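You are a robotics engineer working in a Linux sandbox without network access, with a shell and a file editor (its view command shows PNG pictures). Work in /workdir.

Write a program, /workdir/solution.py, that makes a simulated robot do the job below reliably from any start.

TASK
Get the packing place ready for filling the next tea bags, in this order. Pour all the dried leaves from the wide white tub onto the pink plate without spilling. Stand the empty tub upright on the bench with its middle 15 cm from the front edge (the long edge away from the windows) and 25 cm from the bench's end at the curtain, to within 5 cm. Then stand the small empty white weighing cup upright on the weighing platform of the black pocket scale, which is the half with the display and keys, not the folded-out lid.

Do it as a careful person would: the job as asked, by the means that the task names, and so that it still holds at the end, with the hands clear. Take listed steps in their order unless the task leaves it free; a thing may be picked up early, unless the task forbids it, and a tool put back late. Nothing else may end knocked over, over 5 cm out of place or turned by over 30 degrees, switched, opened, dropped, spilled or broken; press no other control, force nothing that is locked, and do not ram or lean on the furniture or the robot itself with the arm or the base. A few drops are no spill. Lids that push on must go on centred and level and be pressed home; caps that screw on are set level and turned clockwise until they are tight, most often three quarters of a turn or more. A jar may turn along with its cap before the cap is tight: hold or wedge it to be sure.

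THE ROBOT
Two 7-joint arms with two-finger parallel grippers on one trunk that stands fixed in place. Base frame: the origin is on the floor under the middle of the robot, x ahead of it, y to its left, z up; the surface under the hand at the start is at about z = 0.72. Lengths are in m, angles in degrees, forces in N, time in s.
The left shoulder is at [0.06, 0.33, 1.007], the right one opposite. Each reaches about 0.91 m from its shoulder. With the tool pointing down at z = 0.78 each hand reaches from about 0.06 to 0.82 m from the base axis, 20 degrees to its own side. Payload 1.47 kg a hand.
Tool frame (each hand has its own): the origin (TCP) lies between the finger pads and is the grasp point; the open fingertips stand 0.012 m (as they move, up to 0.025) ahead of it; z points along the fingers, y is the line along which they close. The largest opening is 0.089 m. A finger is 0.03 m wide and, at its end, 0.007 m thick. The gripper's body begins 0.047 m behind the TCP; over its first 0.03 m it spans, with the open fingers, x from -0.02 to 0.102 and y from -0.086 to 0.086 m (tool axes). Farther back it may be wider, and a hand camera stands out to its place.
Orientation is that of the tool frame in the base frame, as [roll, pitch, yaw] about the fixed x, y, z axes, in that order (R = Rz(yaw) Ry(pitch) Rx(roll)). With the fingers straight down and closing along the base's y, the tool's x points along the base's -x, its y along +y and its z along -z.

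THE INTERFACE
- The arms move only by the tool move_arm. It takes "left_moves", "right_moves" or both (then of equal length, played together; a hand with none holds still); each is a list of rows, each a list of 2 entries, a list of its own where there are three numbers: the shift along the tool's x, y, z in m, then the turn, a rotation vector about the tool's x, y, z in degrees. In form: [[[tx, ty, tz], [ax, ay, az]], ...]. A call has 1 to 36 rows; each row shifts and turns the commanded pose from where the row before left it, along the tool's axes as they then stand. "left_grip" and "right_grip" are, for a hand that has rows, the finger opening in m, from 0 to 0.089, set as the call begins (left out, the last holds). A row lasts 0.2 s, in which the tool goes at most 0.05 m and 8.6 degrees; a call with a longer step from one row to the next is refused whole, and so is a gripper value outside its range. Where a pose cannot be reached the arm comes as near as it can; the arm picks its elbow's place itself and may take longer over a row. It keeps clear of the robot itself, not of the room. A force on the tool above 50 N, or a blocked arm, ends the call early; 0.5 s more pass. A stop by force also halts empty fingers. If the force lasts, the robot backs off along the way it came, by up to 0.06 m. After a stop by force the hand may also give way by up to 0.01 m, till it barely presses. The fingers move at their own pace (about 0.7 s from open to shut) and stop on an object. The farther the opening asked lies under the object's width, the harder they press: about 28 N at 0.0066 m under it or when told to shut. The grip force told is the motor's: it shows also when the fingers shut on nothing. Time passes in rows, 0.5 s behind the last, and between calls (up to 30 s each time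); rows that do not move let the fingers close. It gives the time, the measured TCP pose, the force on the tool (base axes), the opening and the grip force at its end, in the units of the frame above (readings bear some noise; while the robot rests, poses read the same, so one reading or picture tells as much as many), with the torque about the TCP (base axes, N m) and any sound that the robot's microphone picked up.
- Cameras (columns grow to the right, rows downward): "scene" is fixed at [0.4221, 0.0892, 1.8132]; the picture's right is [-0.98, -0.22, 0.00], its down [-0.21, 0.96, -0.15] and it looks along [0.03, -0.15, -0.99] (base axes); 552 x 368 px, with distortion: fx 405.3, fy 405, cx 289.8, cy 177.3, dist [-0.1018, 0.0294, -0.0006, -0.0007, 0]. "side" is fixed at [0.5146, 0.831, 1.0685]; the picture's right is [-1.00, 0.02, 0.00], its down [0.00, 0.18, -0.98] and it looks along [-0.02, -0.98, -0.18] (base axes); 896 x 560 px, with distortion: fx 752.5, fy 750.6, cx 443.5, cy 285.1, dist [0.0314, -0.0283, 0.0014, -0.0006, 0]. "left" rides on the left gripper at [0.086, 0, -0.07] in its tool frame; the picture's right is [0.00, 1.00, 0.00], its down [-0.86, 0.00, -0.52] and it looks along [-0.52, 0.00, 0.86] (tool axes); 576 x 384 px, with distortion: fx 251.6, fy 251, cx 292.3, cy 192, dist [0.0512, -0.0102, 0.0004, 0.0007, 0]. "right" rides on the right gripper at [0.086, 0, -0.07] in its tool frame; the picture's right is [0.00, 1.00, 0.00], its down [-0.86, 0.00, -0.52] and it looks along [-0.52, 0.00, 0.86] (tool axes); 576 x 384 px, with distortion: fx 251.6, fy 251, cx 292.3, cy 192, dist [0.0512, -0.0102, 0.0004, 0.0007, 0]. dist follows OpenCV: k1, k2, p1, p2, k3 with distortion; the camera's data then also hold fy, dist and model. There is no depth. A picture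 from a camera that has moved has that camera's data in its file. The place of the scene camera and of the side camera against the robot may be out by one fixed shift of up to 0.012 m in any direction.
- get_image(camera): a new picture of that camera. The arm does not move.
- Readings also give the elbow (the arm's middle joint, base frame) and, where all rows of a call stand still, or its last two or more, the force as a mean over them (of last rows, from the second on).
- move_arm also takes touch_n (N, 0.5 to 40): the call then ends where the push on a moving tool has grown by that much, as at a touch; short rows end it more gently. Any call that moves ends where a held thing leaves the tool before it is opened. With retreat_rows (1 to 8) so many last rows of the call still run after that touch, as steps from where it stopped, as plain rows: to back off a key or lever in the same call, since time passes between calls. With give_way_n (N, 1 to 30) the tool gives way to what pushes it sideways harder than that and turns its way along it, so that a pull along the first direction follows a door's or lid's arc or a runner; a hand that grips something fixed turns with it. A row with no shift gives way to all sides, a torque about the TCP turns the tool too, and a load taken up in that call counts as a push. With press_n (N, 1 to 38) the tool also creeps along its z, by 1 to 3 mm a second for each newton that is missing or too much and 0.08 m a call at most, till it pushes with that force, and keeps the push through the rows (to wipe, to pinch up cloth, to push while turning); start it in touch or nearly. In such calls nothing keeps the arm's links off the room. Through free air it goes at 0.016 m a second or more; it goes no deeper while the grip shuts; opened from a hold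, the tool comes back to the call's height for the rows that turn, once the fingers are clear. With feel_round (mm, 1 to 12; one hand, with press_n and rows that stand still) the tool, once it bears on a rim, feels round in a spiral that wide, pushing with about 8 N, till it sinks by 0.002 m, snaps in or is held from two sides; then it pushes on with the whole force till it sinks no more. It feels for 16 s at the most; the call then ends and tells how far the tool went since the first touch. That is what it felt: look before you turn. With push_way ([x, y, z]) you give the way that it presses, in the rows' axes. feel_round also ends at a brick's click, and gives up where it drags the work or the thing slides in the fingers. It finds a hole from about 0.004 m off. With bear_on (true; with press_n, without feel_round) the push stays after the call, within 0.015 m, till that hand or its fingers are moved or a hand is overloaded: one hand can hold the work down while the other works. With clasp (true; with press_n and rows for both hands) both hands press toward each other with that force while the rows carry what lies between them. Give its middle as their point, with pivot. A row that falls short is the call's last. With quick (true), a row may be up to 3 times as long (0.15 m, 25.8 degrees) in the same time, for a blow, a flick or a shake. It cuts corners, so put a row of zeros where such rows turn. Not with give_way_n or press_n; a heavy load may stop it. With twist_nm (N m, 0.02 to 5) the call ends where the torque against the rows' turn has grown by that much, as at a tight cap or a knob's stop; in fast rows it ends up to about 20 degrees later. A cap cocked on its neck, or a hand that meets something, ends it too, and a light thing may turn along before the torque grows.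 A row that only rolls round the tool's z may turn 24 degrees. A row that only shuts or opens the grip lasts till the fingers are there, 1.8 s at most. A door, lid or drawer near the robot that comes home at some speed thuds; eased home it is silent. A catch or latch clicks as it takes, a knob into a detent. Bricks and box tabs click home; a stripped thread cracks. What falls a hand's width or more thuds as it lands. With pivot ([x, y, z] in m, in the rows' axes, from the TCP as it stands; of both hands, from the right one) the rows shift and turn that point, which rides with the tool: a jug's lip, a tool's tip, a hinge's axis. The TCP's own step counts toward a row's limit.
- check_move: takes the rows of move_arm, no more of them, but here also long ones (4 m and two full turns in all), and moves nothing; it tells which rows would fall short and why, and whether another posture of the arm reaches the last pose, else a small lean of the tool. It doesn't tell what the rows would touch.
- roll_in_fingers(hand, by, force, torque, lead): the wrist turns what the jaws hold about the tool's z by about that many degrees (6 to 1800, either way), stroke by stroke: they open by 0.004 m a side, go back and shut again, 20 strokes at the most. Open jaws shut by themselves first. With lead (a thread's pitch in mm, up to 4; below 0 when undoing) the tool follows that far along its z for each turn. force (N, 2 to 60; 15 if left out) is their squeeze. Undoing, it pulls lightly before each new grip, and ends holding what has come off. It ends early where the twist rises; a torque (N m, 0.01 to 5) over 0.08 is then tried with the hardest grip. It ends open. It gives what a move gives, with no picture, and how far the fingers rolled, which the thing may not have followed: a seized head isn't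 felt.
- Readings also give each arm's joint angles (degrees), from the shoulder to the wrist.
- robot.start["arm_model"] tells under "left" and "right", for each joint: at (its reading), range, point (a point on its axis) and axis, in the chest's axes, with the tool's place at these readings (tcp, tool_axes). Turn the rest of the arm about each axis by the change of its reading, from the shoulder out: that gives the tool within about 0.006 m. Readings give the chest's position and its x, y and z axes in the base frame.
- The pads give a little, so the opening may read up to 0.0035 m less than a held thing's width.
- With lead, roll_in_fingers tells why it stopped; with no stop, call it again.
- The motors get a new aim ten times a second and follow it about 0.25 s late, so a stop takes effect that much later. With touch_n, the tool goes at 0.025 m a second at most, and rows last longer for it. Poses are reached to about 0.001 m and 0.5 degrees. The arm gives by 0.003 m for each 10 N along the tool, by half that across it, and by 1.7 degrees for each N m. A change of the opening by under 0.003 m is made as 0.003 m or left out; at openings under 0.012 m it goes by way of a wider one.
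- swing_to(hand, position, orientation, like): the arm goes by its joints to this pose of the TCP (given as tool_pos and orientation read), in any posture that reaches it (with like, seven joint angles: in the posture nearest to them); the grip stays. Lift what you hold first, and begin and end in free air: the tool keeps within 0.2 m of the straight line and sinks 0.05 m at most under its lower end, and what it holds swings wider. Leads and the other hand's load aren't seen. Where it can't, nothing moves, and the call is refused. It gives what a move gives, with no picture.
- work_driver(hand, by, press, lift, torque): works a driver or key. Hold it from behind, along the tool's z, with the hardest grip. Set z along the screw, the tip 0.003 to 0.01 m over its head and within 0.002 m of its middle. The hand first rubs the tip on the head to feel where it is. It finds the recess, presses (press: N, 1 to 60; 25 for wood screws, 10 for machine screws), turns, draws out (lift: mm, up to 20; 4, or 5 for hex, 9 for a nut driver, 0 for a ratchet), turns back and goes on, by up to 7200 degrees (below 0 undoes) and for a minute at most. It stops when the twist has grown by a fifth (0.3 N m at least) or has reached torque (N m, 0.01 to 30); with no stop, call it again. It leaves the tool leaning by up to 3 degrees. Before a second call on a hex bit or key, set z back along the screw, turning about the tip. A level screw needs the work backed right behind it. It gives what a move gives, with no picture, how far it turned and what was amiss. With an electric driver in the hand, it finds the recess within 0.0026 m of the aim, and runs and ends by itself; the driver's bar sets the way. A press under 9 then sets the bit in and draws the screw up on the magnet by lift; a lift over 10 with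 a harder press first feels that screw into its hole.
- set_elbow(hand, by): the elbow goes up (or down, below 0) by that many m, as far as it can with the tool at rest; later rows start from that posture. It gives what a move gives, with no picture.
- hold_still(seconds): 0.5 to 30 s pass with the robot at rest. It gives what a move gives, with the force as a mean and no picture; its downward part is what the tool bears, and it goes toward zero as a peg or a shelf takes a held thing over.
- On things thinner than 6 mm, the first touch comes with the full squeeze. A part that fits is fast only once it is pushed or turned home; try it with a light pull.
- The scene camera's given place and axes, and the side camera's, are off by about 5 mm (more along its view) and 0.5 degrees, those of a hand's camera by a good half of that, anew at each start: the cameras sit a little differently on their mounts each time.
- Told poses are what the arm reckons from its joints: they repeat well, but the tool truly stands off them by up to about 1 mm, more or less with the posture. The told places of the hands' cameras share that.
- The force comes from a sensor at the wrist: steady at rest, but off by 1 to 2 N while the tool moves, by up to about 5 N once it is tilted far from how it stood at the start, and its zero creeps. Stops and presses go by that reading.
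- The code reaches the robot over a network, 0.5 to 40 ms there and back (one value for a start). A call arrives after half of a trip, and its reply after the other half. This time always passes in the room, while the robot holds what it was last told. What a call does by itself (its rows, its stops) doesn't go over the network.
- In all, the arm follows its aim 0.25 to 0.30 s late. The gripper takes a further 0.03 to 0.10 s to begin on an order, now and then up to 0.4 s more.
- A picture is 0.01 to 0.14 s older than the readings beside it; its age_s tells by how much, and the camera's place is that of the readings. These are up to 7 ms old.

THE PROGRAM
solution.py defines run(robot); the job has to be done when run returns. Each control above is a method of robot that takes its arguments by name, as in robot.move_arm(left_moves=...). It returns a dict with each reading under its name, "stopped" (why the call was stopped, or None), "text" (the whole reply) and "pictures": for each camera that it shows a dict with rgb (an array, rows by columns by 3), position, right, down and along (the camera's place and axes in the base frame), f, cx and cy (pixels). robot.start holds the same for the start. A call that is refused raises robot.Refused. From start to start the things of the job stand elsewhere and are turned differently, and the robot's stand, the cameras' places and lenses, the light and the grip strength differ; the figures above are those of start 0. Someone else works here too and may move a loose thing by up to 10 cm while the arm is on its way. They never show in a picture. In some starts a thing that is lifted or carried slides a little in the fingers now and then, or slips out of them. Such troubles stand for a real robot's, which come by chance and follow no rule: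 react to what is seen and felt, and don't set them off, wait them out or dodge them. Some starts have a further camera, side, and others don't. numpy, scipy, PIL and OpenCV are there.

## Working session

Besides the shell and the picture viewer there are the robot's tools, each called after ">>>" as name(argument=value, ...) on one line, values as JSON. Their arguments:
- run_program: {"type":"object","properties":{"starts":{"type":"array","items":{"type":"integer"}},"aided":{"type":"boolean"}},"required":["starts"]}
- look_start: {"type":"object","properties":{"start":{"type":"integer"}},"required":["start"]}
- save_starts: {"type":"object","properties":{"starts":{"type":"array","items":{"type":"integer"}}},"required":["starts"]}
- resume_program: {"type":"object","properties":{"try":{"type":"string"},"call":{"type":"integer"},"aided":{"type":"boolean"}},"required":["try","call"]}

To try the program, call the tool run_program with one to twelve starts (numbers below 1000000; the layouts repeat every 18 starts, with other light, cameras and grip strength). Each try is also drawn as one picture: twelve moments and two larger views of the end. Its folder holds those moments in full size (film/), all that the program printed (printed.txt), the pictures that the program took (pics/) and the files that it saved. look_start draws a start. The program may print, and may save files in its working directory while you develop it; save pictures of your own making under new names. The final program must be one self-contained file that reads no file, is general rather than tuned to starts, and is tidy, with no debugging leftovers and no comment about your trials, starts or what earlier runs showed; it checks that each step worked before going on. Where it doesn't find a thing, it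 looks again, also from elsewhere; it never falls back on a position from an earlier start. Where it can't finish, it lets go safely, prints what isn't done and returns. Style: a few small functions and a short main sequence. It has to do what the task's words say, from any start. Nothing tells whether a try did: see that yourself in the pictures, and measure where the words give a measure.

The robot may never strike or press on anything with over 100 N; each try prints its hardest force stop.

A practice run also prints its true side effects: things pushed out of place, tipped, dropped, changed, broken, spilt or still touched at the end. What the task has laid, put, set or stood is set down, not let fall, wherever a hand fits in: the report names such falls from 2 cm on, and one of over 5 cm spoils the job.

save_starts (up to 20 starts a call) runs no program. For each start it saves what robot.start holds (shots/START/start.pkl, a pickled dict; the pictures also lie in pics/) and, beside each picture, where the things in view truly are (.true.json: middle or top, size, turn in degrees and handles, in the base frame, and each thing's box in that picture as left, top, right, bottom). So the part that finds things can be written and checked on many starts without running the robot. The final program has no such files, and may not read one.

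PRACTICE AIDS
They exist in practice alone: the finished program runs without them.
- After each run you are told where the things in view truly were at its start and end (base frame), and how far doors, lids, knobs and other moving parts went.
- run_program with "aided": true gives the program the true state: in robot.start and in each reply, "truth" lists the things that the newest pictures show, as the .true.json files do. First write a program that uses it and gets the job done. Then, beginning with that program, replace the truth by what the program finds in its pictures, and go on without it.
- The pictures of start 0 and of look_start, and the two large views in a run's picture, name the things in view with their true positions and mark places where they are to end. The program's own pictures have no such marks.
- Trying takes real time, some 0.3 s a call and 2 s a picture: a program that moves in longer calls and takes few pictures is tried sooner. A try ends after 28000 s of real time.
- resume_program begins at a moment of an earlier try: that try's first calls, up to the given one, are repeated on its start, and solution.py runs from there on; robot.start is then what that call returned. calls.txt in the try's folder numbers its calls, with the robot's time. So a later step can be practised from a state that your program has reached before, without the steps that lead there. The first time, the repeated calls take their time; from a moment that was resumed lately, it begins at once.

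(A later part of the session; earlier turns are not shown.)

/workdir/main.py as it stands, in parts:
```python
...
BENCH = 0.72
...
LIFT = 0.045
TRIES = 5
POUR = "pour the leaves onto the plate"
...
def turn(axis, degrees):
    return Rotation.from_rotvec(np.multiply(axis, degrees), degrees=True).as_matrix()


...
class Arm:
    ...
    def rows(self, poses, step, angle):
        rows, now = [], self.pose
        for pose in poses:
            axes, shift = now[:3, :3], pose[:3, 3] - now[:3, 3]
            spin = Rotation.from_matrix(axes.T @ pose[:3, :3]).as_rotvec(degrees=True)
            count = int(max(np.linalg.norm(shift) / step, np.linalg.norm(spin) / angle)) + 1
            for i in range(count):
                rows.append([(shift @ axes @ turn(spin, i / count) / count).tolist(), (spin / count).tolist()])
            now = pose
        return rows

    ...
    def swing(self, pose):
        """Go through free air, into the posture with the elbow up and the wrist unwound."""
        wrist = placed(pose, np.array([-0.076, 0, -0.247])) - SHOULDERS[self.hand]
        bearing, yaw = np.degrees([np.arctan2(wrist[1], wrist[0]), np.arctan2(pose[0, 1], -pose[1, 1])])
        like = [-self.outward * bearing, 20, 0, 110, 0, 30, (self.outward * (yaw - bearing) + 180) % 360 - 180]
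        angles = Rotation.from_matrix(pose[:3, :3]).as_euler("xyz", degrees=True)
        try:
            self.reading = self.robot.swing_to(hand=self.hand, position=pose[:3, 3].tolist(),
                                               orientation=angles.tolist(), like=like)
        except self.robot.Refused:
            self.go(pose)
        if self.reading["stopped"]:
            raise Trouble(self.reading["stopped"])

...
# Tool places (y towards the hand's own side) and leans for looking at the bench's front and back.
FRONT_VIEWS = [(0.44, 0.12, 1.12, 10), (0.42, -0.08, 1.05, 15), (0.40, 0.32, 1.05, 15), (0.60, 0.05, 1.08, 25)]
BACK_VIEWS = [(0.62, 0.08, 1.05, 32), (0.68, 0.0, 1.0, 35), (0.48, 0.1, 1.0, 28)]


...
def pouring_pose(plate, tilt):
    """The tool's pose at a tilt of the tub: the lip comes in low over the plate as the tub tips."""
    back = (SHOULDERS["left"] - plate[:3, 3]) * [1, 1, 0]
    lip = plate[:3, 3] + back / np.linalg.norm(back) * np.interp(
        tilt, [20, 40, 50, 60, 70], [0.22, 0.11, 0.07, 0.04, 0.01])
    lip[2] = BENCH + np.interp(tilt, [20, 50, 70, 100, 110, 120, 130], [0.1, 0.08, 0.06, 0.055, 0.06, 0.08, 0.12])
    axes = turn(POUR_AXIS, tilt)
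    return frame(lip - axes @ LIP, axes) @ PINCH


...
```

```bash
cd /workdir && cp main.py main_v2.py && python3 - <<'E'
s=open('main.py').read()
s=s.replace("TRIES = 5","TRIES = 8")
s=s.replace('''        like = [-self.outward * bearing, 20, 0, 110, 0, 30, (self.outward * (yaw - bearing) + 180) % 360 - 180]
''','''        roll = (self.outward * (yaw - bearing) + 180) % 360 - 180
        like = [-self.outward * bearing, 20, 0, 110, 0, 30, roll]
''')
s=s.replace('''    lip[2] = BENCH + np.interp(tilt, [20, 50, 70, 100, 110, 120, 130], [0.1, 0.08, 0.06, 0.055, 0.06, 0.08, 0.12])
''','''    lip[2] = BENCH + np.interp(
        tilt, [20, 50, 70, 100, 110, 120, 130], [0.1, 0.08, 0.06, 0.055, 0.06, 0.08, 0.12])
''')
s=s.replace('''            for i in range(count):
                rows.append([(shift @ axes @ turn(spin, i / count) / count).tolist(), (spin / count).tolist()])
''','''            shift, spin = shift @ axes / count, spin / count
            rows += [[(shift @ turn(spin, i)).tolist(), spin.tolist()] for i in range(count)]
''')
s=s.replace('''FRONT_VIEWS = [(0.44, 0.12, 1.12, 10), (0.42, -0.08, 1.05, 15), (0.40, 0.32, 1.05, 15), (0.60, 0.05, 1.08, 25)]
''','''FRONT_VIEWS = [(0.44, 0.12, 1.12, 10), (0.42, -0.08, 1.05, 15),
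               (0.40, 0.32, 1.05, 15), (0.60, 0.05, 1.08, 25)]
''')
open('main.py','w').write(s)
E
awk 'length>108{print FILENAME":"FNR": "length}' main.py; python3 -c "import main"; cp main.py solution.py; diff main_v2.py main.py
```

```text
18c18
< TRIES = 5
---
> TRIES = 8
247,248c247,248
<             for i in range(count):
<                 rows.append([(shift @ axes @ turn(spin, i / count) / count).tolist(), (spin / count).tolist()])
---
>             shift, spin = shift @ axes / count, spin / count
>             rows += [[(shift @ turn(spin, i)).tolist(), spin.tolist()] for i in range(count)]
273c273,274
<         like = [-self.outward * bearing, 20, 0, 110, 0, 30, (self.outward * (yaw - bearing) + 180) % 360 - 180]
---
>         roll = (self.outward * (yaw - bearing) + 180) % 360 - 180
>         like = [-self.outward * bearing, 20, 0, 110, 0, 30, roll]
330c331,332
< FRONT_VIEWS = [(0.44, 0.12, 1.12, 10), (0.42, -0.08, 1.05, 15), (0.40, 0.32, 1.05, 15), (0.60, 0.05, 1.08, 25)]
---
> FRONT_VIEWS = [(0.44, 0.12, 1.12, 10), (0.42, -0.08, 1.05, 15),
>                (0.40, 0.32, 1.05, 15), (0.60, 0.05, 1.08, 25)]
421c423,424
<     lip[2] = BENCH + np.interp(tilt, [20, 50, 70, 100, 110, 120, 130], [0.1, 0.08, 0.06, 0.055, 0.06, 0.08, 0.12])
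---
>     lip[2] = BENCH + np.interp(
>         tilt, [20, 50, 70, 100, 110, 120, 130], [0.1, 0.08, 0.06, 0.055, 0.06, 0.08, 0.12])
```

>>> run_program(starts=[2016,2017,2018,2019,2020,2021,2022,2023,2024])

```text
start 2016: the program ran to its end; ended at 95 s after 60 calls; force stops 0; side effects: none; picture: runs/021_start2016/film.png
truly, at the start (base frame, m): leaf tub middle [0.476, 0.033, 0.748], turned 121.0 degrees; plastic plate middle [0.815, 0.01, 0.734], turned -90.0 degrees; packing bench top [0.635, -0.31, 0.72], turned -90.0 degrees; weighing cup middle [0.355, -0.223, 0.738], turned -98.0 degrees; scale platform top [0.789, -0.178, 0.74], turned 14.0 degrees; crimping iron jaw middle [0.651, -0.143, 0.735], turned to 16.0 degrees (shut 16.0, open 0.0); dried leaf middle [0.624, -0.074, 0.724], turned 45.0 degrees; mini crimping iron middle [0.682, -0.162, 0.735], turned 93.0 degrees; dried leaf middle [0.636, -0.062, 0.724], turned 8.0 degrees
truly, at the end (base frame, m): leaf tub middle [0.433, 0.095, 0.748], turned 120.0 degrees; plastic plate middle [0.815, 0.01, 0.734], turned -90.0 degrees; packing bench top [0.635, -0.31, 0.72], turned -90.0 degrees; weighing cup middle [0.789, -0.176, 0.758], turned -51.0 degrees; scale platform top [0.789, -0.178, 0.74], turned 14.0 degrees; pocket scale middle [0.79, -0.191, 0.732], turned 14.0 degrees; crimping iron switch middle [0.689, -0.181, 0.747], slid to 0.007 (shut 0.0, open 0.007); scale tare key middle [0.814, -0.211, 0.737], slid to -0.0 (shut 0.0, open 0.002); scale power key middle [0.817, -0.221, 0.737], slid to -0.0 (shut 0.0, open 0.002); scale lid middle [0.849, -0.177, 0.739], turned to 180.0 degrees (shut 0.0, open 180.0); mini crimping iron middle [0.682, -0.162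, 0.735], turned 93.0 degrees; crimping iron jaw middle [0.651, -0.143, 0.735], turned to 16.0 degrees (shut 16.0, open 0.0); dried leaf middle [0.872, -0.229, 0.724], turned -60.0 degrees; dry stalk middle [0.797, -0.291, 0.724], turned -90.0 degrees; dried leaf middle [0.789, -0.309, 0.724], turned 10.0 degrees; plastic spoon middle [0.819, -0.025, 0.73], turned 72.0 degrees
truly, parts that move: crimping iron jaw turns from 16 (shut) to 0 (open) degrees: 16 at the start, 16 to 16 on the way, 16 at the end; scale power key slides from 0 (shut) to 2 (open) mm: -0 at the start, -0 to -0 on the way, -0 at the end; scale lid turns from 0 (shut) to 180 (open) degrees: 180 at the start, 180 to 180 on the way, 180 at the end; crimping iron switch slides from 0 (shut) to 7 (open) mm: 7 at the start, 7 to 7 on the way, 7 at the end; scale tare key slides from 0 (shut) to 2 (open) mm: -0 at the start, -0 to -0 on the way, -0 at the end

start 2017: the program ran to its end; ended at 100 s after 60 calls; force stops 0; side effects: none; picture: runs/021_start2017/film.png
truly, at the start (base frame, m): leaf tub middle [0.302, -0.174, 0.748], turned -25.0 degrees; plastic plate middle [0.765, 0.01, 0.734], turned -90.0 degrees; packing bench top [0.585, -0.31, 0.72], turned -90.0 degrees; weighing cup middle [0.417, -0.399, 0.738], turned -146.0 degrees; scale platform top [0.751, -0.189, 0.74], turned -31.0 degrees; unsealed tea bag middle [0.599, 0.013, 0.725], its own corners [[0.621, 0.053, 0.726], [0.567, 0.046, 0.726], [0.577, -0.024, 0.725], [0.631, -0.016, 0.725]], 100% lying open; dried leaf middle [0.586, -0.062, 0.724], turned 8.0 degrees; dried leaf middle [0.574, -0.074, 0.724], turned 45.0 degrees; dried leaf middle [0.652, 0.194, 0.724], turned -15.0 degrees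; dried leaf middle [0.645, 0.248, 0.724], turned 15.0 degrees; crimping iron jaw middle [0.601, -0.143, 0.735], turned to 16.0 degrees (shut 16.0, open 0.0); mini crimping iron middle [0.632, -0.162, 0.735], turned 93.0 degrees; dried leaf middle [0.721, 0.254, 0.724], turned -28.0 degrees; plastic spoon middle [0.769, -0.024, 0.73], turned 71.0 degrees
truly, at the end (base frame, m): leaf tub middle [0.386, 0.098, 0.748], turned -22.0 degrees; plastic plate middle [0.765, 0.01, 0.734], turned -90.0 degrees; packing bench top [0.585, -0.31, 0.72], turned -90.0 degrees; weighing cup middle [0.752, -0.19, 0.758], turned -80.0 degrees; scale platform top [0.751, -0.189, 0.74], turned -31.0 degrees; pocket scale middle [0.742, -0.2, 0.732], turned -31.0 degrees; scale tare key middle [0.746, -0.23, 0.737], slid to -0.0 (shut 0.0, open 0.002); scale power key middle [0.74, -0.24, 0.737], slid to -0.0 (shut 0.0, open 0.002); crimping iron switch middle [0.639, -0.181, 0.747], slid to 0.007 (shut 0.0, open 0.007); scale lid middle [0.794, -0.231, 0.739], turned to 180.0 degrees (shut 0.0, open 180.0); mini crimping iron middle [0.632, -0.162, 0.735], turned 93.0 degrees; dry stalk middle [0.747, -0.291, 0.724], turned -90.0 degrees; crimping iron jaw middle [0.601, -0.143, 0.735], turned to 16.0 degrees (shut 16.0, open 0.0); dried leaf middle [0.739, -0.309, 0.724], turned 10.0 degrees; plastic spoon middle [0.769, -0.025, 0.73], turned 72.0 degrees; dried leaf middle [0.586, -0.062, 0.724], turned 8.0 degrees
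truly, parts that move: crimping iron jaw turns from 16 (shut) to 0 (open) degrees: 16 at the start, 16 to 16 on the way, 16 at the end; crimping iron switch slides from 0 (shut) to 7 (open) mm: 7 at the start, 7 to 7 on the way, 7 at the end; scale power key slides from 0 (shut) to 2 (open) mm: -0 at the start, -0 to -0 on the way, -0 at the end; scale tare key slides from 0 (shut) to 2 (open) mm: -0 at the start, -0 to -0 on the way, -0 at the end; scale lid turns from 0 (shut) to 180 (open) degrees: 180 at the start, 180 to 180 on the way, 180 at the end

start 2018: the program ran to its end; ended at 95 s after 60 calls; force stops 0; side effects: none; picture: runs/021_start2018/film.png
truly, at the start (base frame, m): leaf tub middle [0.466, 0.257, 0.748], turned 96.0 degrees; plastic plate middle [0.765, 0.06, 0.734], turned -90.0 degrees; packing bench top [0.585, -0.26, 0.72], turned -90.0 degrees; weighing cup middle [0.406, -0.251, 0.738], turned 138.0 degrees; scale platform top [0.849, -0.224, 0.74], turned -99.0 degrees; crimping iron jaw middle [0.601, -0.093, 0.735], turned to 16.0 degrees (shut 16.0, open 0.0); mini crimping iron middle [0.632, -0.112, 0.735], turned 93.0 degrees; dried leaf middle [0.574, -0.024, 0.724], turned 45.0 degrees; leaf sack middle [0.727, -0.407, 0.908], turned -90.0 degrees; dried leaf middle [0.586, -0.012, 0.724], turned 8.0 degrees; unsealed tea bag middle [0.599, 0.063, 0.725], its own corners [[0.621, 0.103, 0.726], [0.567, 0.096, 0.726], [0.577, 0.026, 0.725], [0.631, 0.034, 0.725]], 100% lying open
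truly, at the end (base frame, m): leaf tub middle [0.384, 0.15, 0.748], turned 95.0 degrees; plastic plate middle [0.765, 0.06, 0.734], turned -90.0 degrees; packing bench top [0.585, -0.26, 0.72], turned -90.0 degrees; weighing cup middle [0.848, -0.224, 0.758], turned 173.0 degrees; scale platform top [0.849, -0.224, 0.74], turned -99.0 degrees; scale tare key middle [0.809, -0.235, 0.737], slid to -0.0 (shut 0.0, open 0.002); scale power key middle [0.798, -0.234, 0.737], slid to -0.0 (shut 0.0, open 0.002); pocket scale middle [0.836, -0.22, 0.732], turned -99.0 degrees; scale lid middle [0.827, -0.28, 0.739], turned to 180.0 degrees (shut 0.0, open 180.0); dried leaf middle [0.822, -0.179, 0.724], turned -60.0 degrees; dry stalk middle [0.747, -0.241, 0.724], turned -90.0 degrees; dried leaf middle [0.739, -0.259, 0.724], turned 10.0 degrees; filter bag pack middle [0.959, -0.12, 0.739], turned -85.0 degrees; leaf sack middle [0.727, -0.407, 0.908], turned -90.0 degrees; empty plastic bag middle [0.888, -0.35, 0.73], its own corners [[0.832, -0.316, 0.728], [0.847, -0.393, 0.729], [0.947, -0.384, 0.732], [0.916, -0.307, 0.729]], 95% lying open; kraft pouch middle [0.982, -0.206, 0.728], its own corners [[1.04, -0.248, 0.728], [1.043, -0.168, 0.728], [0.928, -0.164, 0.728], [0.925, -0.244, 0.728]], 100% lying open
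truly, parts that move: crimping iron jaw turns from 16 (shut) to 0 (open) degrees: 16 at the start, 16 to 16 on the way, 16 at the end; scale power key slides from 0 (shut) to 2 (open) mm: -0 at the start, -0 to -0 on the way, -0 at the end; crimping iron switch slides from 0 (shut) to 7 (open) mm: 7 at the start, 7 to 7 on the way, 7 at the end; scale lid turns from 0 (shut) to 180 (open) degrees: 180 at the start, 180 to 180 on the way, 180 at the end; scale tare key slides from 0 (shut) to 2 (open) mm: -0 at the start, -0 to -0 on the way, -0 at the end

start 2019: the program ran to its end; ended at 96 s after 60 calls; force stops 0; side effects: none; picture: runs/021_start2019/film.png
truly, at the start (base frame, m): leaf tub middle [0.339, 0.178, 0.748], turned -26.0 degrees; plastic plate middle [0.765, 0.06, 0.734], turned -90.0 degrees; packing bench top [0.585, -0.26, 0.72], turned -90.0 degrees; weighing cup middle [0.317, -0.224, 0.738], turned 68.0 degrees; scale platform top [0.493, -0.12, 0.737], turned 69.0 degrees; unsealed tea bag middle [0.599, 0.063, 0.725], its own corners [[0.621, 0.103, 0.726], [0.567, 0.096, 0.726], [0.577, 0.026, 0.725], [0.631, 0.034, 0.725]], 100% lying open; pocket scale middle [0.505, -0.127, 0.728], turned 69.0 degrees; scale tare key middle [0.534, -0.118, 0.734], slid to -0.0 (shut 0.0, open 0.002); dried leaf middle [0.586, -0.012, 0.724], turned 8.0 degrees; dried leaf middle [0.574, -0.024, 0.724], turned 45.0 degrees; scale lid middle [0.527, -0.07, 0.735], turned to 180.0 degrees (shut 0.0, open 180.0); scale power key middle [0.545, -0.122, 0.734], slid to -0.0 (shut 0.0, open 0.002); dried leaf middle [0.652, 0.244, 0.724], turned -15.0 degrees; dried leaf middle [0.645, 0.298, 0.724], turned 15.0 degrees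; crimping iron jaw middle [0.601, -0.093, 0.735], turned to 16.0 degrees (shut 16.0, open 0.0); mini crimping iron middle [0.632, -0.112, 0.735], turned 93.0 degrees
truly, at the end (base frame, m): leaf tub middle [0.384, 0.151, 0.748], turned -10.0 degrees; plastic plate middle [0.765, 0.06, 0.734], turned -90.0 degrees; packing bench top [0.585, -0.26, 0.72], turned -90.0 degrees; weighing cup middle [0.491, -0.12, 0.755], turned 124.0 degrees; scale platform top [0.493, -0.12, 0.737], turned 69.0 degrees; pocket scale middle [0.505, -0.127, 0.728], turned 69.0 degrees; scale lid middle [0.527, -0.07, 0.735], turned to 180.0 degrees (shut 0.0, open 180.0); scale tare key middle [0.534, -0.118, 0.734], slid to -0.0 (shut 0.0, open 0.002); scale power key middle [0.545, -0.122, 0.734], slid to -0.0 (shut 0.0, open 0.002); crimping iron jaw middle [0.601, -0.093, 0.735], turned to 16.0 degrees (shut 16.0, open 0.0); dried leaf middle [0.574, -0.024, 0.724], turned 45.0 degrees; dried leaf middle [0.586, -0.012, 0.724], turned 8.0 degrees; crimping iron switch middle [0.639, -0.131, 0.747], slid to 0.007 (shut 0.0, open 0.007); mini crimping iron middle [0.632, -0.112, 0.735], turned 93.0 degrees; unsealed tea bag middle [0.599, 0.063, 0.725], its own corners [[0.621, 0.103, 0.726], [0.567, 0.096, 0.726], [0.577, 0.026, 0.725], [0.631, 0.034, 0.725]], 100% lying open; plastic spoon middle [0.769, 0.025, 0.73], turned 71.0 degrees
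truly, parts that move: scale tare key slides from 0 (shut) to 2 (open) mm: -0 at the start, -0 to -0 on the way, -0 at the end; scale lid turns from 0 (shut) to 180 (open) degrees: 180 at the start, 180 to 180 on the way, 180 at the end; scale power key slides from 0 (shut) to 2 (open) mm: -0 at the start, -0 to -0 on the way, -0 at the end; crimping iron jaw turns from 16 (shut) to 0 (open) degrees: 16 at the start, 16 to 16 on the way, 16 at the end; crimping iron switch slides from 0 (shut) to 7 (open) mm: 7 at the start, 7 to 7 on the way, 7 at the end

start 2020: the program ran to its end; ended at 93 s after 60 calls; force stops 0; side effects: none; picture: runs/021_start2020/film.png
truly, at the start (base frame, m): leaf tub middle [0.49, 0.267, 0.748], turned 136.0 degrees; plastic plate middle [0.765, 0.06, 0.734], turned -90.0 degrees; packing bench top [0.585, -0.26, 0.72], turned -90.0 degrees; weighing cup middle [0.46, -0.094, 0.738], turned -139.0 degrees; scale platform top [0.77, -0.144, 0.74], turned -4.0 degrees; unsealed tea bag middle [0.599, 0.063, 0.725], its own corners [[0.621, 0.103, 0.726], [0.567, 0.096, 0.726], [0.577, 0.026, 0.725], [0.631, 0.034, 0.725]], 100% lying open; dried leaf middle [0.586, -0.012, 0.724], turned 8.0 degrees; dried leaf middle [0.574, -0.024, 0.724], turned 45.0 degrees; crimping iron jaw middle [0.601, -0.093, 0.735], turned to 16.0 degrees (shut 16.0, open 0.0); crimping iron switch middle [0.639, -0.131, 0.747], slid to 0.007 (shut 0.0, open 0.007); mini crimping iron middle [0.632, -0.112, 0.735], turned 93.0 degrees
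truly, at the end (base frame, m): leaf tub middle [0.392, 0.143, 0.748], turned 137.0 degrees; plastic plate middle [0.765, 0.06, 0.734], turned -90.0 degrees; packing bench top [0.585, -0.26, 0.72], turned -90.0 degrees; weighing cup middle [0.774, -0.144, 0.758], turned -140.0 degrees; scale platform top [0.77, -0.144, 0.74], turned -4.0 degrees; pocket scale middle [0.767, -0.157, 0.732], turned -4.0 degrees; scale tare key middle [0.784, -0.183, 0.737], slid to -0.0 (shut 0.0, open 0.002); scale power key middle [0.784, -0.194, 0.737], slid to -0.0 (shut 0.0, open 0.002); scale lid middle [0.828, -0.161, 0.739], turned to 180.0 degrees (shut 0.0, open 180.0); crimping iron switch middle [0.639, -0.131, 0.747], slid to 0.007 (shut 0.0, open 0.007); mini crimping iron middle [0.632, -0.112, 0.735], turned 93.0 degrees; dry stalk middle [0.747, -0.241, 0.724], turned -90.0 degrees; dried leaf middle [0.739, -0.259, 0.724], turned 10.0 degrees; crimping iron jaw middle [0.601, -0.093, 0.735], turned to 16.0 degrees (shut 16.0, open 0.0); plastic spoon middle [0.769, 0.025, 0.73], turned 71.0 degrees; dried leaf middle [0.918, -0.072, 0.724], turned -125.0 degrees
truly, parts that move: crimping iron jaw turns from 16 (shut) to 0 (open) degrees: 16 at the start, 16 to 16 on the way, 16 at the end; crimping iron switch slides from 0 (shut) to 7 (open) mm: 7 at the start, 7 to 7 on the way, 7 at the end; scale tare key slides from 0 (shut) to 2 (open) mm: -0 at the start, -0 to -0 on the way, -0 at the end; scale power key slides from 0 (shut) to 2 (open) mm: -0 at the start, -0 to -0 on the way, -0 at the end; scale lid turns from 0 (shut) to 180 (open) degrees: 180 at the start, 180 to 180 on the way, 180 at the end

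start 2021: the program ran to its end; ended at 144 s after 96 calls; force stops 0; side effects: none; picture: runs/021_start2021/film.png
truly, at the start (base frame, m): leaf tub middle [0.528, 0.223, 0.748], turned 20.0 degrees; plastic plate middle [0.815, 0.06, 0.734], turned -90.0 degrees; packing bench top [0.635, -0.26, 0.72], turned -90.0 degrees; weighing cup middle [0.578, -0.059, 0.738], turned 180.0 degrees; scale platform top [0.857, -0.236, 0.74], turned 106.0 degrees; crimping iron jaw middle [0.651, -0.093, 0.735], turned to 16.0 degrees (shut 16.0, open 0.0); dried leaf middle [0.624, -0.024, 0.724], turned 45.0 degrees; dried leaf middle [0.636, -0.012, 0.724], turned 8.0 degrees; mini crimping iron middle [0.682, -0.112, 0.735], turned 93.0 degrees; unsealed tea bag middle [0.649, 0.063, 0.725], its own corners [[0.671, 0.103, 0.726], [0.617, 0.096, 0.726], [0.627, 0.026, 0.725], [0.681, 0.034, 0.725]], 100% lying open
truly, at the end (base frame, m): leaf tub middle [0.434, 0.147, 0.748], turned 17.0 degrees; plastic plate middle [0.815, 0.06, 0.734], turned -90.0 degrees; packing bench top [0.635, -0.26, 0.72], turned -90.0 degrees; weighing cup middle [0.858, -0.234, 0.758], turned -170.0 degrees; scale platform top [0.857, -0.236, 0.74], turned 106.0 degrees; scale lid middle [0.853, -0.176, 0.739], turned to 180.0 degrees (shut 0.0, open 180.0); scale tare key middle [0.888, -0.209, 0.737], slid to -0.0 (shut 0.0, open 0.002); pocket scale middle [0.87, -0.234, 0.732], turned 106.0 degrees; scale power key middle [0.899, -0.206, 0.737], slid to -0.0 (shut 0.0, open 0.002); dry stalk middle [0.797, -0.241, 0.724], turned -90.0 degrees; dried leaf middle [0.789, -0.259, 0.724], turned 10.0 degrees; leaf sack middle [0.777, -0.407, 0.908],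 turned -90.0 degrees; empty plastic bag middle [0.938, -0.35, 0.73], its own corners [[0.882, -0.316, 0.728], [0.897, -0.393, 0.729], [0.997, -0.384, 0.732], [0.966, -0.307, 0.73]], 95% lying open; mini crimping iron middle [0.682, -0.112, 0.735], turned 93.0 degrees; filter bag pack middle [1.009, -0.12, 0.739], turned -85.0 degrees; dried leaf middle [0.968, -0.072, 0.724], turned -125.0 degrees
truly, parts that move: crimping iron jaw turns from 16 (shut) to 0 (open) degrees: 16 at the start, 16 to 16 on the way, 16 at the end; scale lid turns from 0 (shut) to 180 (open) degrees: 180 at the start, 180 to 180 on the way, 180 at the end; crimping iron switch slides from 0 (shut) to 7 (open) mm: 7 at the start, 7 to 7 on the way, 7 at the end; scale tare key slides from 0 (shut) to 2 (open) mm: -0 at the start, -0 to -0 on the way, -0 at the end; scale power key slides from 0 (shut) to 2 (open) mm: -0 at the start, -0 to -0 on the way, -0 at the end

start 2022: the program ran to its end; ended at 98 s after 60 calls; force stops 0; side effects: none; picture: runs/021_start2022/film.png
truly, at the start (base frame, m): leaf tub middle [0.375, 0.164, 0.748], turned 162.0 degrees; plastic plate middle [0.815, 0.06, 0.734], turned -90.0 degrees; packing bench top [0.635, -0.26, 0.72], turned -90.0 degrees; weighing cup middle [0.336, -0.094, 0.738], turned -166.0 degrees; scale platform top [0.777, -0.12, 0.74], turned -96.0 degrees; crimping iron jaw middle [0.651, -0.093, 0.735], turned to 16.0 degrees (shut 16.0, open 0.0); dried leaf middle [0.624, -0.024, 0.724], turned 45.0 degrees; dried leaf middle [0.636, -0.012, 0.724], turned 8.0 degrees; mini crimping iron middle [0.682, -0.112, 0.735], turned 93.0 degrees; scale power key middle [0.726, -0.132, 0.737],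 slid to -0.0 (shut 0.0, open 0.002); scale tare key middle [0.737, -0.133, 0.737], slid to -0.0 (shut 0.0, open 0.002); unsealed tea bag middle [0.649, 0.063, 0.725], its own corners [[0.671, 0.103, 0.726], [0.617, 0.096, 0.726], [0.627, 0.026, 0.725], [0.681, 0.034, 0.725]], 100% lying open; scale lid middle [0.758, -0.177, 0.739], turned to 180.0 degrees (shut 0.0, open 180.0); pocket scale middle [0.764, -0.117, 0.732], turned -96.0 degrees
truly, at the end (base frame, m): leaf tub middle [0.432, 0.145, 0.748], turned 162.0 degrees; plastic plate middle [0.815, 0.06, 0.734], turned -90.0 degrees; packing bench top [0.635, -0.26, 0.72], turned -90.0 degrees; weighing cup middle [0.776, -0.122, 0.758], turned -156.0 degrees; scale platform top [0.777, -0.12, 0.74], turned -96.0 degrees; scale tare key middle [0.737, -0.133, 0.737], slid to -0.0 (shut 0.0, open 0.002); scale power key middle [0.726, -0.132, 0.737], slid to -0.0 (shut 0.0, open 0.002); crimping iron switch middle [0.689, -0.131, 0.747], slid to 0.007 (shut 0.0, open 0.007); pocket scale middle [0.764, -0.117, 0.732], turned -96.0 degrees; scale lid middle [0.758, -0.177, 0.739], turned to 180.0 degrees (shut 0.0, open 180.0); mini crimping iron middle [0.682, -0.112, 0.735], turned 93.0 degrees; crimping iron jaw middle [0.651, -0.093, 0.735], turned to 16.0 degrees (shut 16.0, open 0.0); dried leaf middle [0.872, -0.179, 0.724], turned -60.0 degrees; dry stalk middle [0.797, -0.241, 0.724], turned -90.0 degrees; dried leaf middle [0.636, -0.012, 0.724], turned 8.0 degrees; dried leaf middle [0.789, -0.259, 0.724], turned 10.0 degrees
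truly, parts that move: crimping iron jaw turns from 16 (shut) to 0 (open) degrees: 16 at the start, 16 to 16 on the way, 16 at the end; scale power key slides from 0 (shut) to 2 (open) mm: -0 at the start, -0 to -0 on the way, -0 at the end; scale tare key slides from 0 (shut) to 2 (open) mm: -0 at the start, -0 to -0 on the way, -0 at the end; scale lid turns from 0 (shut) to 180 (open) degrees: 180 at the start, 180 to 180 on the way, 180 at the end; crimping iron switch slides from 0 (shut) to 7 (open) mm: 7 at the start, 7 to 7 on the way, 7 at the end

start 2023: the program ran to its end; ended at 97 s after 64 calls; force stops 0; side effects: none; picture: runs/021_start2023/film.png
truly, at the start (base frame, m): leaf tub middle [0.392, -0.039, 0.748], turned -153.0 degrees; plastic plate middle [0.815, 0.01, 0.734], turned -90.0 degrees; packing bench top [0.635, -0.31, 0.72], turned -90.0 degrees; weighing cup middle [0.504, -0.288, 0.738], turned -47.0 degrees; scale platform top [0.752, -0.172, 0.74], turned 6.0 degrees; unsealed tea bag middle [0.649, 0.013, 0.725], its own corners [[0.671, 0.053, 0.726], [0.617, 0.046, 0.726], [0.627, -0.024, 0.725], [0.681, -0.016, 0.725]], 100% lying open; crimping iron jaw middle [0.651, -0.143, 0.735], turned to 16.0 degrees (shut 16.0, open 0.0); dried leaf middle [0.636, -0.062, 0.724], turned 8.0 degrees; dried leaf middle [0.624, -0.074, 0.724], turned 45.0 degrees; dried leaf middle [0.702, 0.194, 0.724], turned -15.0 degrees; mini crimping iron middle [0.682, -0.162, 0.735], turned 93.0 degrees; dried leaf middle [0.695, 0.248, 0.724], turned 15.0 degrees
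truly, at the end (base frame, m): leaf tub middle [0.434, 0.098, 0.748], turned -153.0 degrees; plastic plate middle [0.815, 0.01, 0.734], turned -90.0 degrees; packing bench top [0.635, -0.31, 0.72], turned -90.0 degrees; weighing cup middle [0.752, -0.173, 0.758], turned -1.0 degrees; scale platform top [0.752, -0.172, 0.74], turned 6.0 degrees; crimping iron switch middle [0.689, -0.181, 0.747], slid to 0.007 (shut 0.0, open 0.007); mini crimping iron middle [0.682, -0.162, 0.735], turned 93.0 degrees; pocket scale middle [0.751, -0.185, 0.732], turned 6.0 degrees; scale tare key middle [0.772, -0.208, 0.737], slid to -0.0 (shut 0.0, open 0.002); scale power key middle [0.774, -0.219, 0.737], slid to -0.0 (shut 0.0, open 0.002); scale lid middle [0.812, -0.179, 0.739], turned to 180.0 degrees (shut 0.0, open 180.0); crimping iron jaw middle [0.651, -0.143, 0.735], turned to 16.0 degrees (shut 16.0, open 0.0); dried leaf middle [0.636, -0.062, 0.724], turned 8.0 degrees; dried leaf middle [0.624, -0.074, 0.724], turned 45.0 degrees; dry stalk middle [0.797, -0.291, 0.724], turned -90.0 degrees; dried leaf middle [0.872, -0.229, 0.724], turned -60.0 degrees
truly, parts that move: crimping iron jaw turns from 16 (shut) to 0 (open) degrees: 16 at the start, 16 to 16 on the way, 16 at the end; scale tare key slides from 0 (shut) to 2 (open) mm: -0 at the start, -0 to -0 on the way, -0 at the end; scale power key slides from 0 (shut) to 2 (open) mm: -0 at the start, -0 to -0 on the way, -0 at the end; scale lid turns from 0 (shut) to 180 (open) degrees: 180 at the start, 180 to 180 on the way, 180 at the end; crimping iron switch slides from 0 (shut) to 7 (open) mm: 7 at the start, 7 to 7 on the way, 7 at the end

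start 2024: the program ran to its end; ended at 253 s after 162 calls; force stops 0; side effects: weigh cup tipped; weigh cup was dropped, not set down; picture: runs/021_start2024/film.png
truly, at the start (base frame, m): leaf tub middle [0.398, -0.194, 0.748], turned 46.0 degrees; plastic plate middle [0.765, 0.01, 0.734], turned -90.0 degrees; packing bench top [0.585, -0.31, 0.72], turned -90.0 degrees; weighing cup middle [0.254, -0.13, 0.738], turned 89.0 degrees; scale platform top [0.752, -0.205, 0.74], turned -82.0 degrees; unsealed tea bag middle [0.599, 0.013, 0.725], its own corners [[0.621, 0.053, 0.726], [0.567, 0.046, 0.726], [0.577, -0.024, 0.725], [0.631, -0.016, 0.725]], 100% lying open; dried leaf middle [0.586, -0.062, 0.724], turned 8.0 degrees; leaf sack middle [0.727, -0.457, 0.908], turned -90.0 degrees; crimping iron switch middle [0.639, -0.181, 0.747], slid to 0.007 (shut 0.0, open 0.007); dried leaf middle [0.574, -0.074, 0.724], turned 45.0 degrees; crimping iron jaw middle [0.601, -0.143, 0.735], turned to 16.0 degrees (shut 16.0, open 0.0); dried leaf middle [0.645, 0.248, 0.724], turned 15.0 degrees; mini crimping iron middle [0.632, -0.162, 0.735], turned 93.0 degrees; scale power key middle [0.706, -0.229, 0.737], slid to -0.0 (shut 0.0, open 0.002); scale tare key middle [0.717, -0.228, 0.737], slid to -0.0 (shut 0.0, open 0.002); dried leaf middle [0.721, 0.254, 0.724], turned -28.0 degrees
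truly, at the end (base frame, m): leaf tub middle [0.379, 0.099, 0.748], turned 107.0 degrees; plastic plate middle [0.765, 0.01, 0.734], turned -90.0 degrees; packing bench top [0.585, -0.31, 0.72], turned -90.0 degrees; weighing cup middle [0.366, 0.174, 0.744], turned 94.0 degrees; scale platform top [0.752, -0.205, 0.74], turned -82.0 degrees; leaf sack middle [0.727, -0.457, 0.908], turned -90.0 degrees; crimping iron cord middle [0.652, -0.59, 0.729]
truly, parts that move: crimping iron switch slides from 0 (shut) to 7 (open) mm: 7 at the start, 7 to 7 on the way, 7 at the end; crimping iron jaw turns from 16 (shut) to 0 (open) degrees: 16 at the start, 16 to 16 on the way, 16 at the end; scale power key slides from 0 (shut) to 2 (open) mm: -0 at the start, -0 to -0 on the way, -0 at the end; scale tare key slides from 0 (shut) to 2 (open) mm: -0 at the start, -0 to -0 on the way, -0 at the end; scale lid turns from 0 (shut) to 180 (open) degrees: 180 at the start, 180 to 180 on the way, 180 at the end
Stopped: the cup was not found. Not done: stand the cup on the scale.
```

```bash
cd /workdir && ls runs/021_start2024 runs/021_start2024/pics | head -120; cut -c1-200 runs/021_start2024/calls.txt | sed -n 30,120p
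```

```text
runs/021_start2024:
calls.txt
film
film.png
pics
printed.txt
solution.py

runs/021_start2024/pics:
000_left.json
000_left.png
000_right.json
000_right.png
000_scene.json
000_scene.png
000_side.json
000_side.png
004_left.json
004_left.png
006_left.json
006_left.png
008_left.json
008_left.png
013_left.json
013_left.png
015_left.json
015_left.png
017_left.json
017_left.png
021_left.json
021_left.png
024_left.json
024_left.png
036_left.json
036_left.png
042_left.json
042_left.png
047_right.json
047_right.png
050_right.json
050_right.png
055_right.json
055_right.png
057_right.json
057_right.png
059_right.json
059_right.png
063_right.json
063_right.png
068_right.json
068_right.png
072_right.json
072_right.png
074_right.json
074_right.png
079_right.json
079_right.png
081_right.json
081_right.png
083_right.json
083_right.png
087_right.json
087_right.png
092_right.json
092_right.png
096_right.json
096_right.png
098_right.json
098_right.png
101_right.json
101_right.png
103_right.json
103_right.png
105_right.json
105_right.png
108_scene.json
108_scene.png
110_right.json
110_right.png
114_right.json
114_right.png
116_right.json
116_right.png
118_right.json
118_right.png
121_right.json
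121_right.png
123_right.json
123_right.png
125_scene.json
125_scene.png
127_right.json
127_right.png
130_right.json
130_right.png
133_right.json
133_right.png
135_right.json
135_right.png
137_right.json
137_right.png
139_right.json
139_right.png
142_scene.json
142_scene.png
144_right.json
144_right.png
147_right.json
147_right.png
150_right.json
150_right.png
152_right.json
152_right.png
154_right.json
154_right.png
156_right.json
156_right.png
159_scene.json
159_scene.png
161_right.json
30 56.2 s move_arm
31 57.4 s move_arm
32 60.0 s move_arm
33 60.0 s get_image
34 61.0 s move_arm
35 63.8 s swing_to
36 66.0 s swing_to
37 66.0 s get_image
38 69.4 s swing_to
39 69.4 s get_image
40 72.8 s swing_to
41 73.6 s move_arm
42 74.5 s move_arm
43 74.5 s get_image
44 75.6 s move_arm
45 75.7 s get_image
46 77.9 s move_arm
47 77.9 s get_image
48 79.2 s move_arm
49 80.6 s move_arm
50 80.6 s get_image
51 82.3 s move_arm
52 83.7 s move_arm
53 86.2 s swing_to
54 86.2 s get_image
55 89.3 s move_arm
56 91.5 s swing_to
57 91.6 s get_image
58 95.7 s swing_to
59 95.7 s get_image
60 98.8 s swing_to
61 99.6 s move_arm
62 100.6 s move_arm
63 100.6 s get_image
64 101.7 s move_arm
65 101.7 s get_image
66 104.0 s move_arm
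67 104.0 s get_image
68 105.3 s move_arm
69 106.7 s move_arm
70 106.7 s get_image
71 110.9 s move_arm
72 112.2 s move_arm
73 114.1 s swing_to
74 114.1 s get_image
75 117.3 s move_arm
76 118.8 s swing_to
77 118.8 s get_image
78 122.7 s swing_to
79 122.8 s get_image
80 125.1 s swing_to
81 125.1 s get_image
82 127.8 s swing_to
83 127.8 s get_image
84 130.8 s swing_to
85 130.8 s get_image
86 134.2 s swing_to
87 134.2 s get_image
88 136.8 s swing_to
89 136.8 s get_image
90 139.5 s move_arm
91 141.9 s swing_to
92 141.9 s get_image
93 146.2 s swing_to
94 146.2 s get_image
95 148.6 s swing_to
96 148.6 s get_image
97 151.3 s swing_to
98 151.3 s get_image
99 154.2 s swing_to
100 154.2 s get_image
101 157.7 s swing_to
102 157.7 s get_image
103 160.4 s swing_to
104 160.4 s get_image
105 163.0 s move_arm
106 165.2 s swing_to
107 165.2 s get_image
108 169.8 s swing_to
109 169.8 s get_image
110 172.3 s swing_to
111 172.3 s get_image
112 175.0 s swing_to
113 175.0 s get_image
114 178.0 s swing_to
115 178.0 s get_image
116 180.7 s swing_to
117 180.7 s get_image
118 183.2 s swing_to
119 183.2 s get_image
120 186.8 s move_arm
```

View /workdir/runs/021_start2024/film.png

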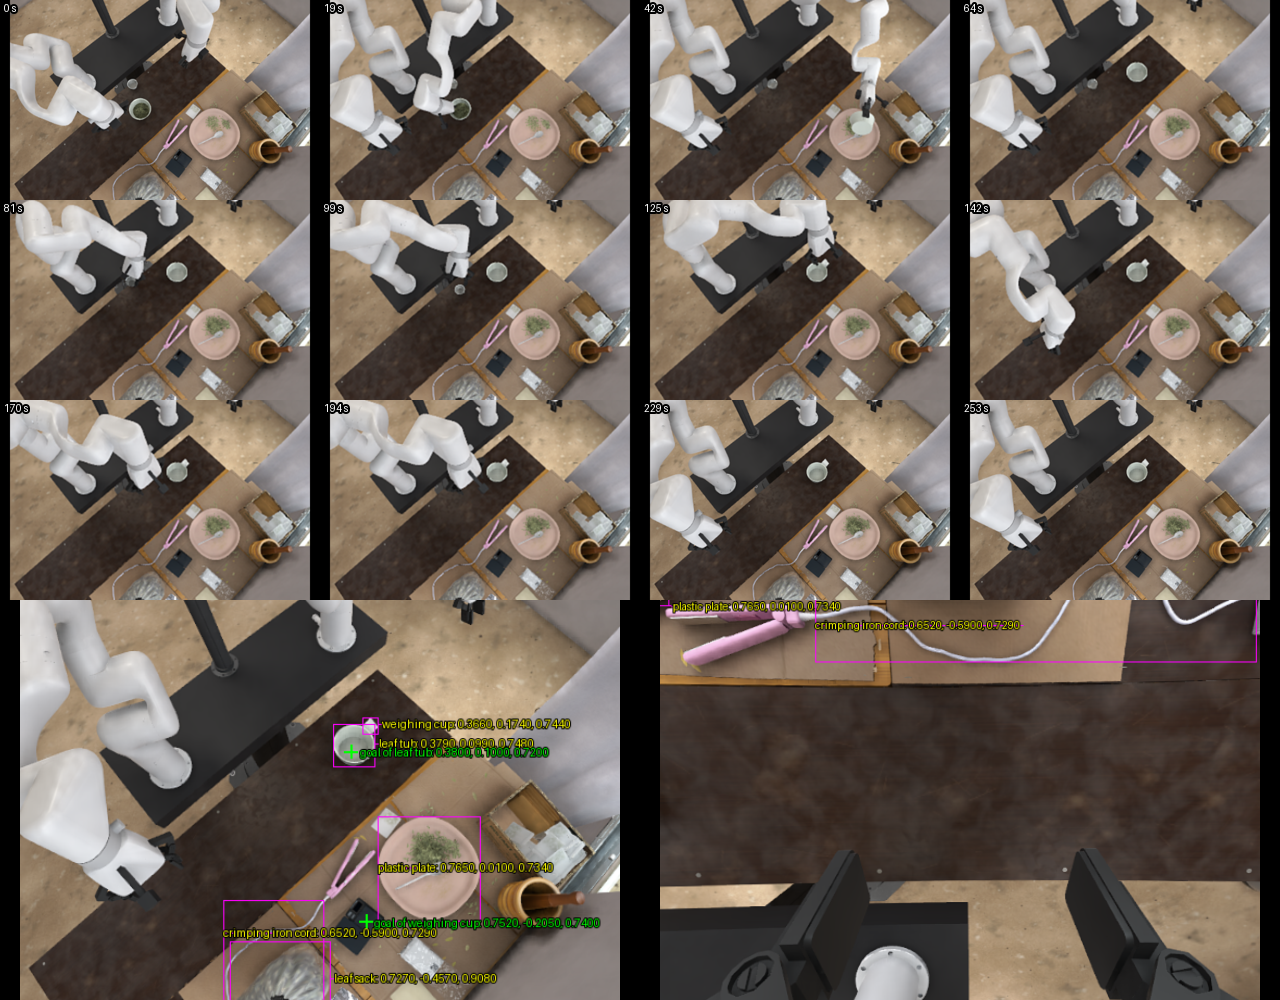

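```bash
cd /workdir && cat mont.py; python3 - <<'E'
import cv2,numpy as np,glob
fs=['059','063','068','072','074','083','087','092','096','098','101','103']
ims=[]
for f in fs:
    im=cv2.imread(glob.glob('runs/021_start2024/pics/%s_right.png'%f)[0]);im=cv2.resize(im,(432,288));cv2.putText(im,f,(5,20),0,0.7,(0,255,255),2);ims.append(im)
cv2.imwrite('v/a.png',np.vstack([np.hstack(ims[i:i+3]) for i in range(0,12,3)]))
E
python3 - <<'E'
import json,glob
for f in sorted(glob.glob('/workdir/runs/021_start2024/pics/*_right.json'))[:22]:
    j=json.load(open(f));print(f[-14:],j['position'],j['along'])
E
```

```text
import sys,cv2,numpy as np
def mont(files,cols,out,scale=1.0,labels=None):
    ims=[cv2.imread(f) if isinstance(f,str) else f for f in files]
    ims=[cv2.resize(i,None,fx=scale,fy=scale,interpolation=cv2.INTER_CUBIC if scale>1 else cv2.INTER_AREA) for i in ims]
    h=max(i.shape[0] for i in ims);w=max(i.shape[1] for i in ims)
    rows=(len(ims)+cols-1)//cols
    M=np.zeros((rows*h,cols*w,3),np.uint8)
    for k,i in enumerate(ims):
        i=i.copy()
        if labels: cv2.putText(i,str(labels[k]),(5,18),0,0.6,(0,255,255),2)
        M[k//cols*h:k//cols*h+i.shape[0],k%cols*w:k%cols*w+i.shape[1]]=i
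    cv2.imwrite(out,M)
if __name__=='__main__':
    mont(sys.argv[4:],int(sys.argv[2]),sys.argv[1],float(sys.argv[3]),[f.split('/')[-1][:-4] for f in sys.argv[4:]])
000_right.json [0.3438, -0.3081, 1.0964] [0.5164, -0.0005, -0.8564]
047_right.json [0.6555, -0.0795, 1.1547] [0.0181, 0.0006, -0.9998]
050_right.json [0.5132, -0.1207, 1.2038] [-0.359, 0.001, -0.9334]
055_right.json [0.2632, -0.1564, 0.9469] [0.0215, -0.0658, -0.9976]
057_right.json [0.2617, -0.1559, 0.8967] [0.024, -0.0633, -0.9977]
059_right.json [0.2625, -0.1565, 0.8574] [0.0236, -0.0627, -0.9977]
063_right.json [0.2626, -0.1564, 0.9025] [0.0245, -0.0612, -0.9978]
068_right.json [0.6566, -0.0807, 1.1544] [0.0139, 0.0045, -0.9999]
072_right.json [0.3902, -0.1538, 1.0771] [0.0411, -0.051, -0.9978]
074_right.json [0.5133, -0.1197, 1.2033] [-0.364, 0.0008, -0.9314]
079_right.json [0.3214, -0.1468, 0.9462] [0.0334, -0.0593, -0.9977]
081_right.json [0.3219, -0.1434, 0.8976] [0.0427, -0.0523, -0.9977]
083_right.json [0.324, -0.1444, 0.8572] [0.0367, -0.0582, -0.9976]
087_right.json [0.3232, -0.1444, 0.9025] [0.0363, -0.0577, -0.9977]
092_right.json [0.6564, -0.0805, 1.155] [0.0165, 0.0013, -0.9999]
096_right.json [0.6829, -0.1603, 1.0775] [0.0557, -0.0396, -0.9976]
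098_right.json [0.5133, -0.1203, 1.2037] [-0.3606, -0.0012, -0.9327]
101_right.json [0.4859, 0.0803, 1.1391] [-0.282, -0.0004, -0.9594]
103_right.json [0.4653, -0.3203, 1.1393] [-0.2788, -0.0008, -0.9604]
105_right.json [0.6489, -0.0506, 1.1789] [-0.1059, -0.0009, -0.9944]
110_right.json [0.6559, -0.0796, 1.1543] [0.0152, -0.0005, -0.9999]
114_right.json [0.3933, -0.4865, 1.0768] [-0.0177, -0.0604, -0.9981]
```

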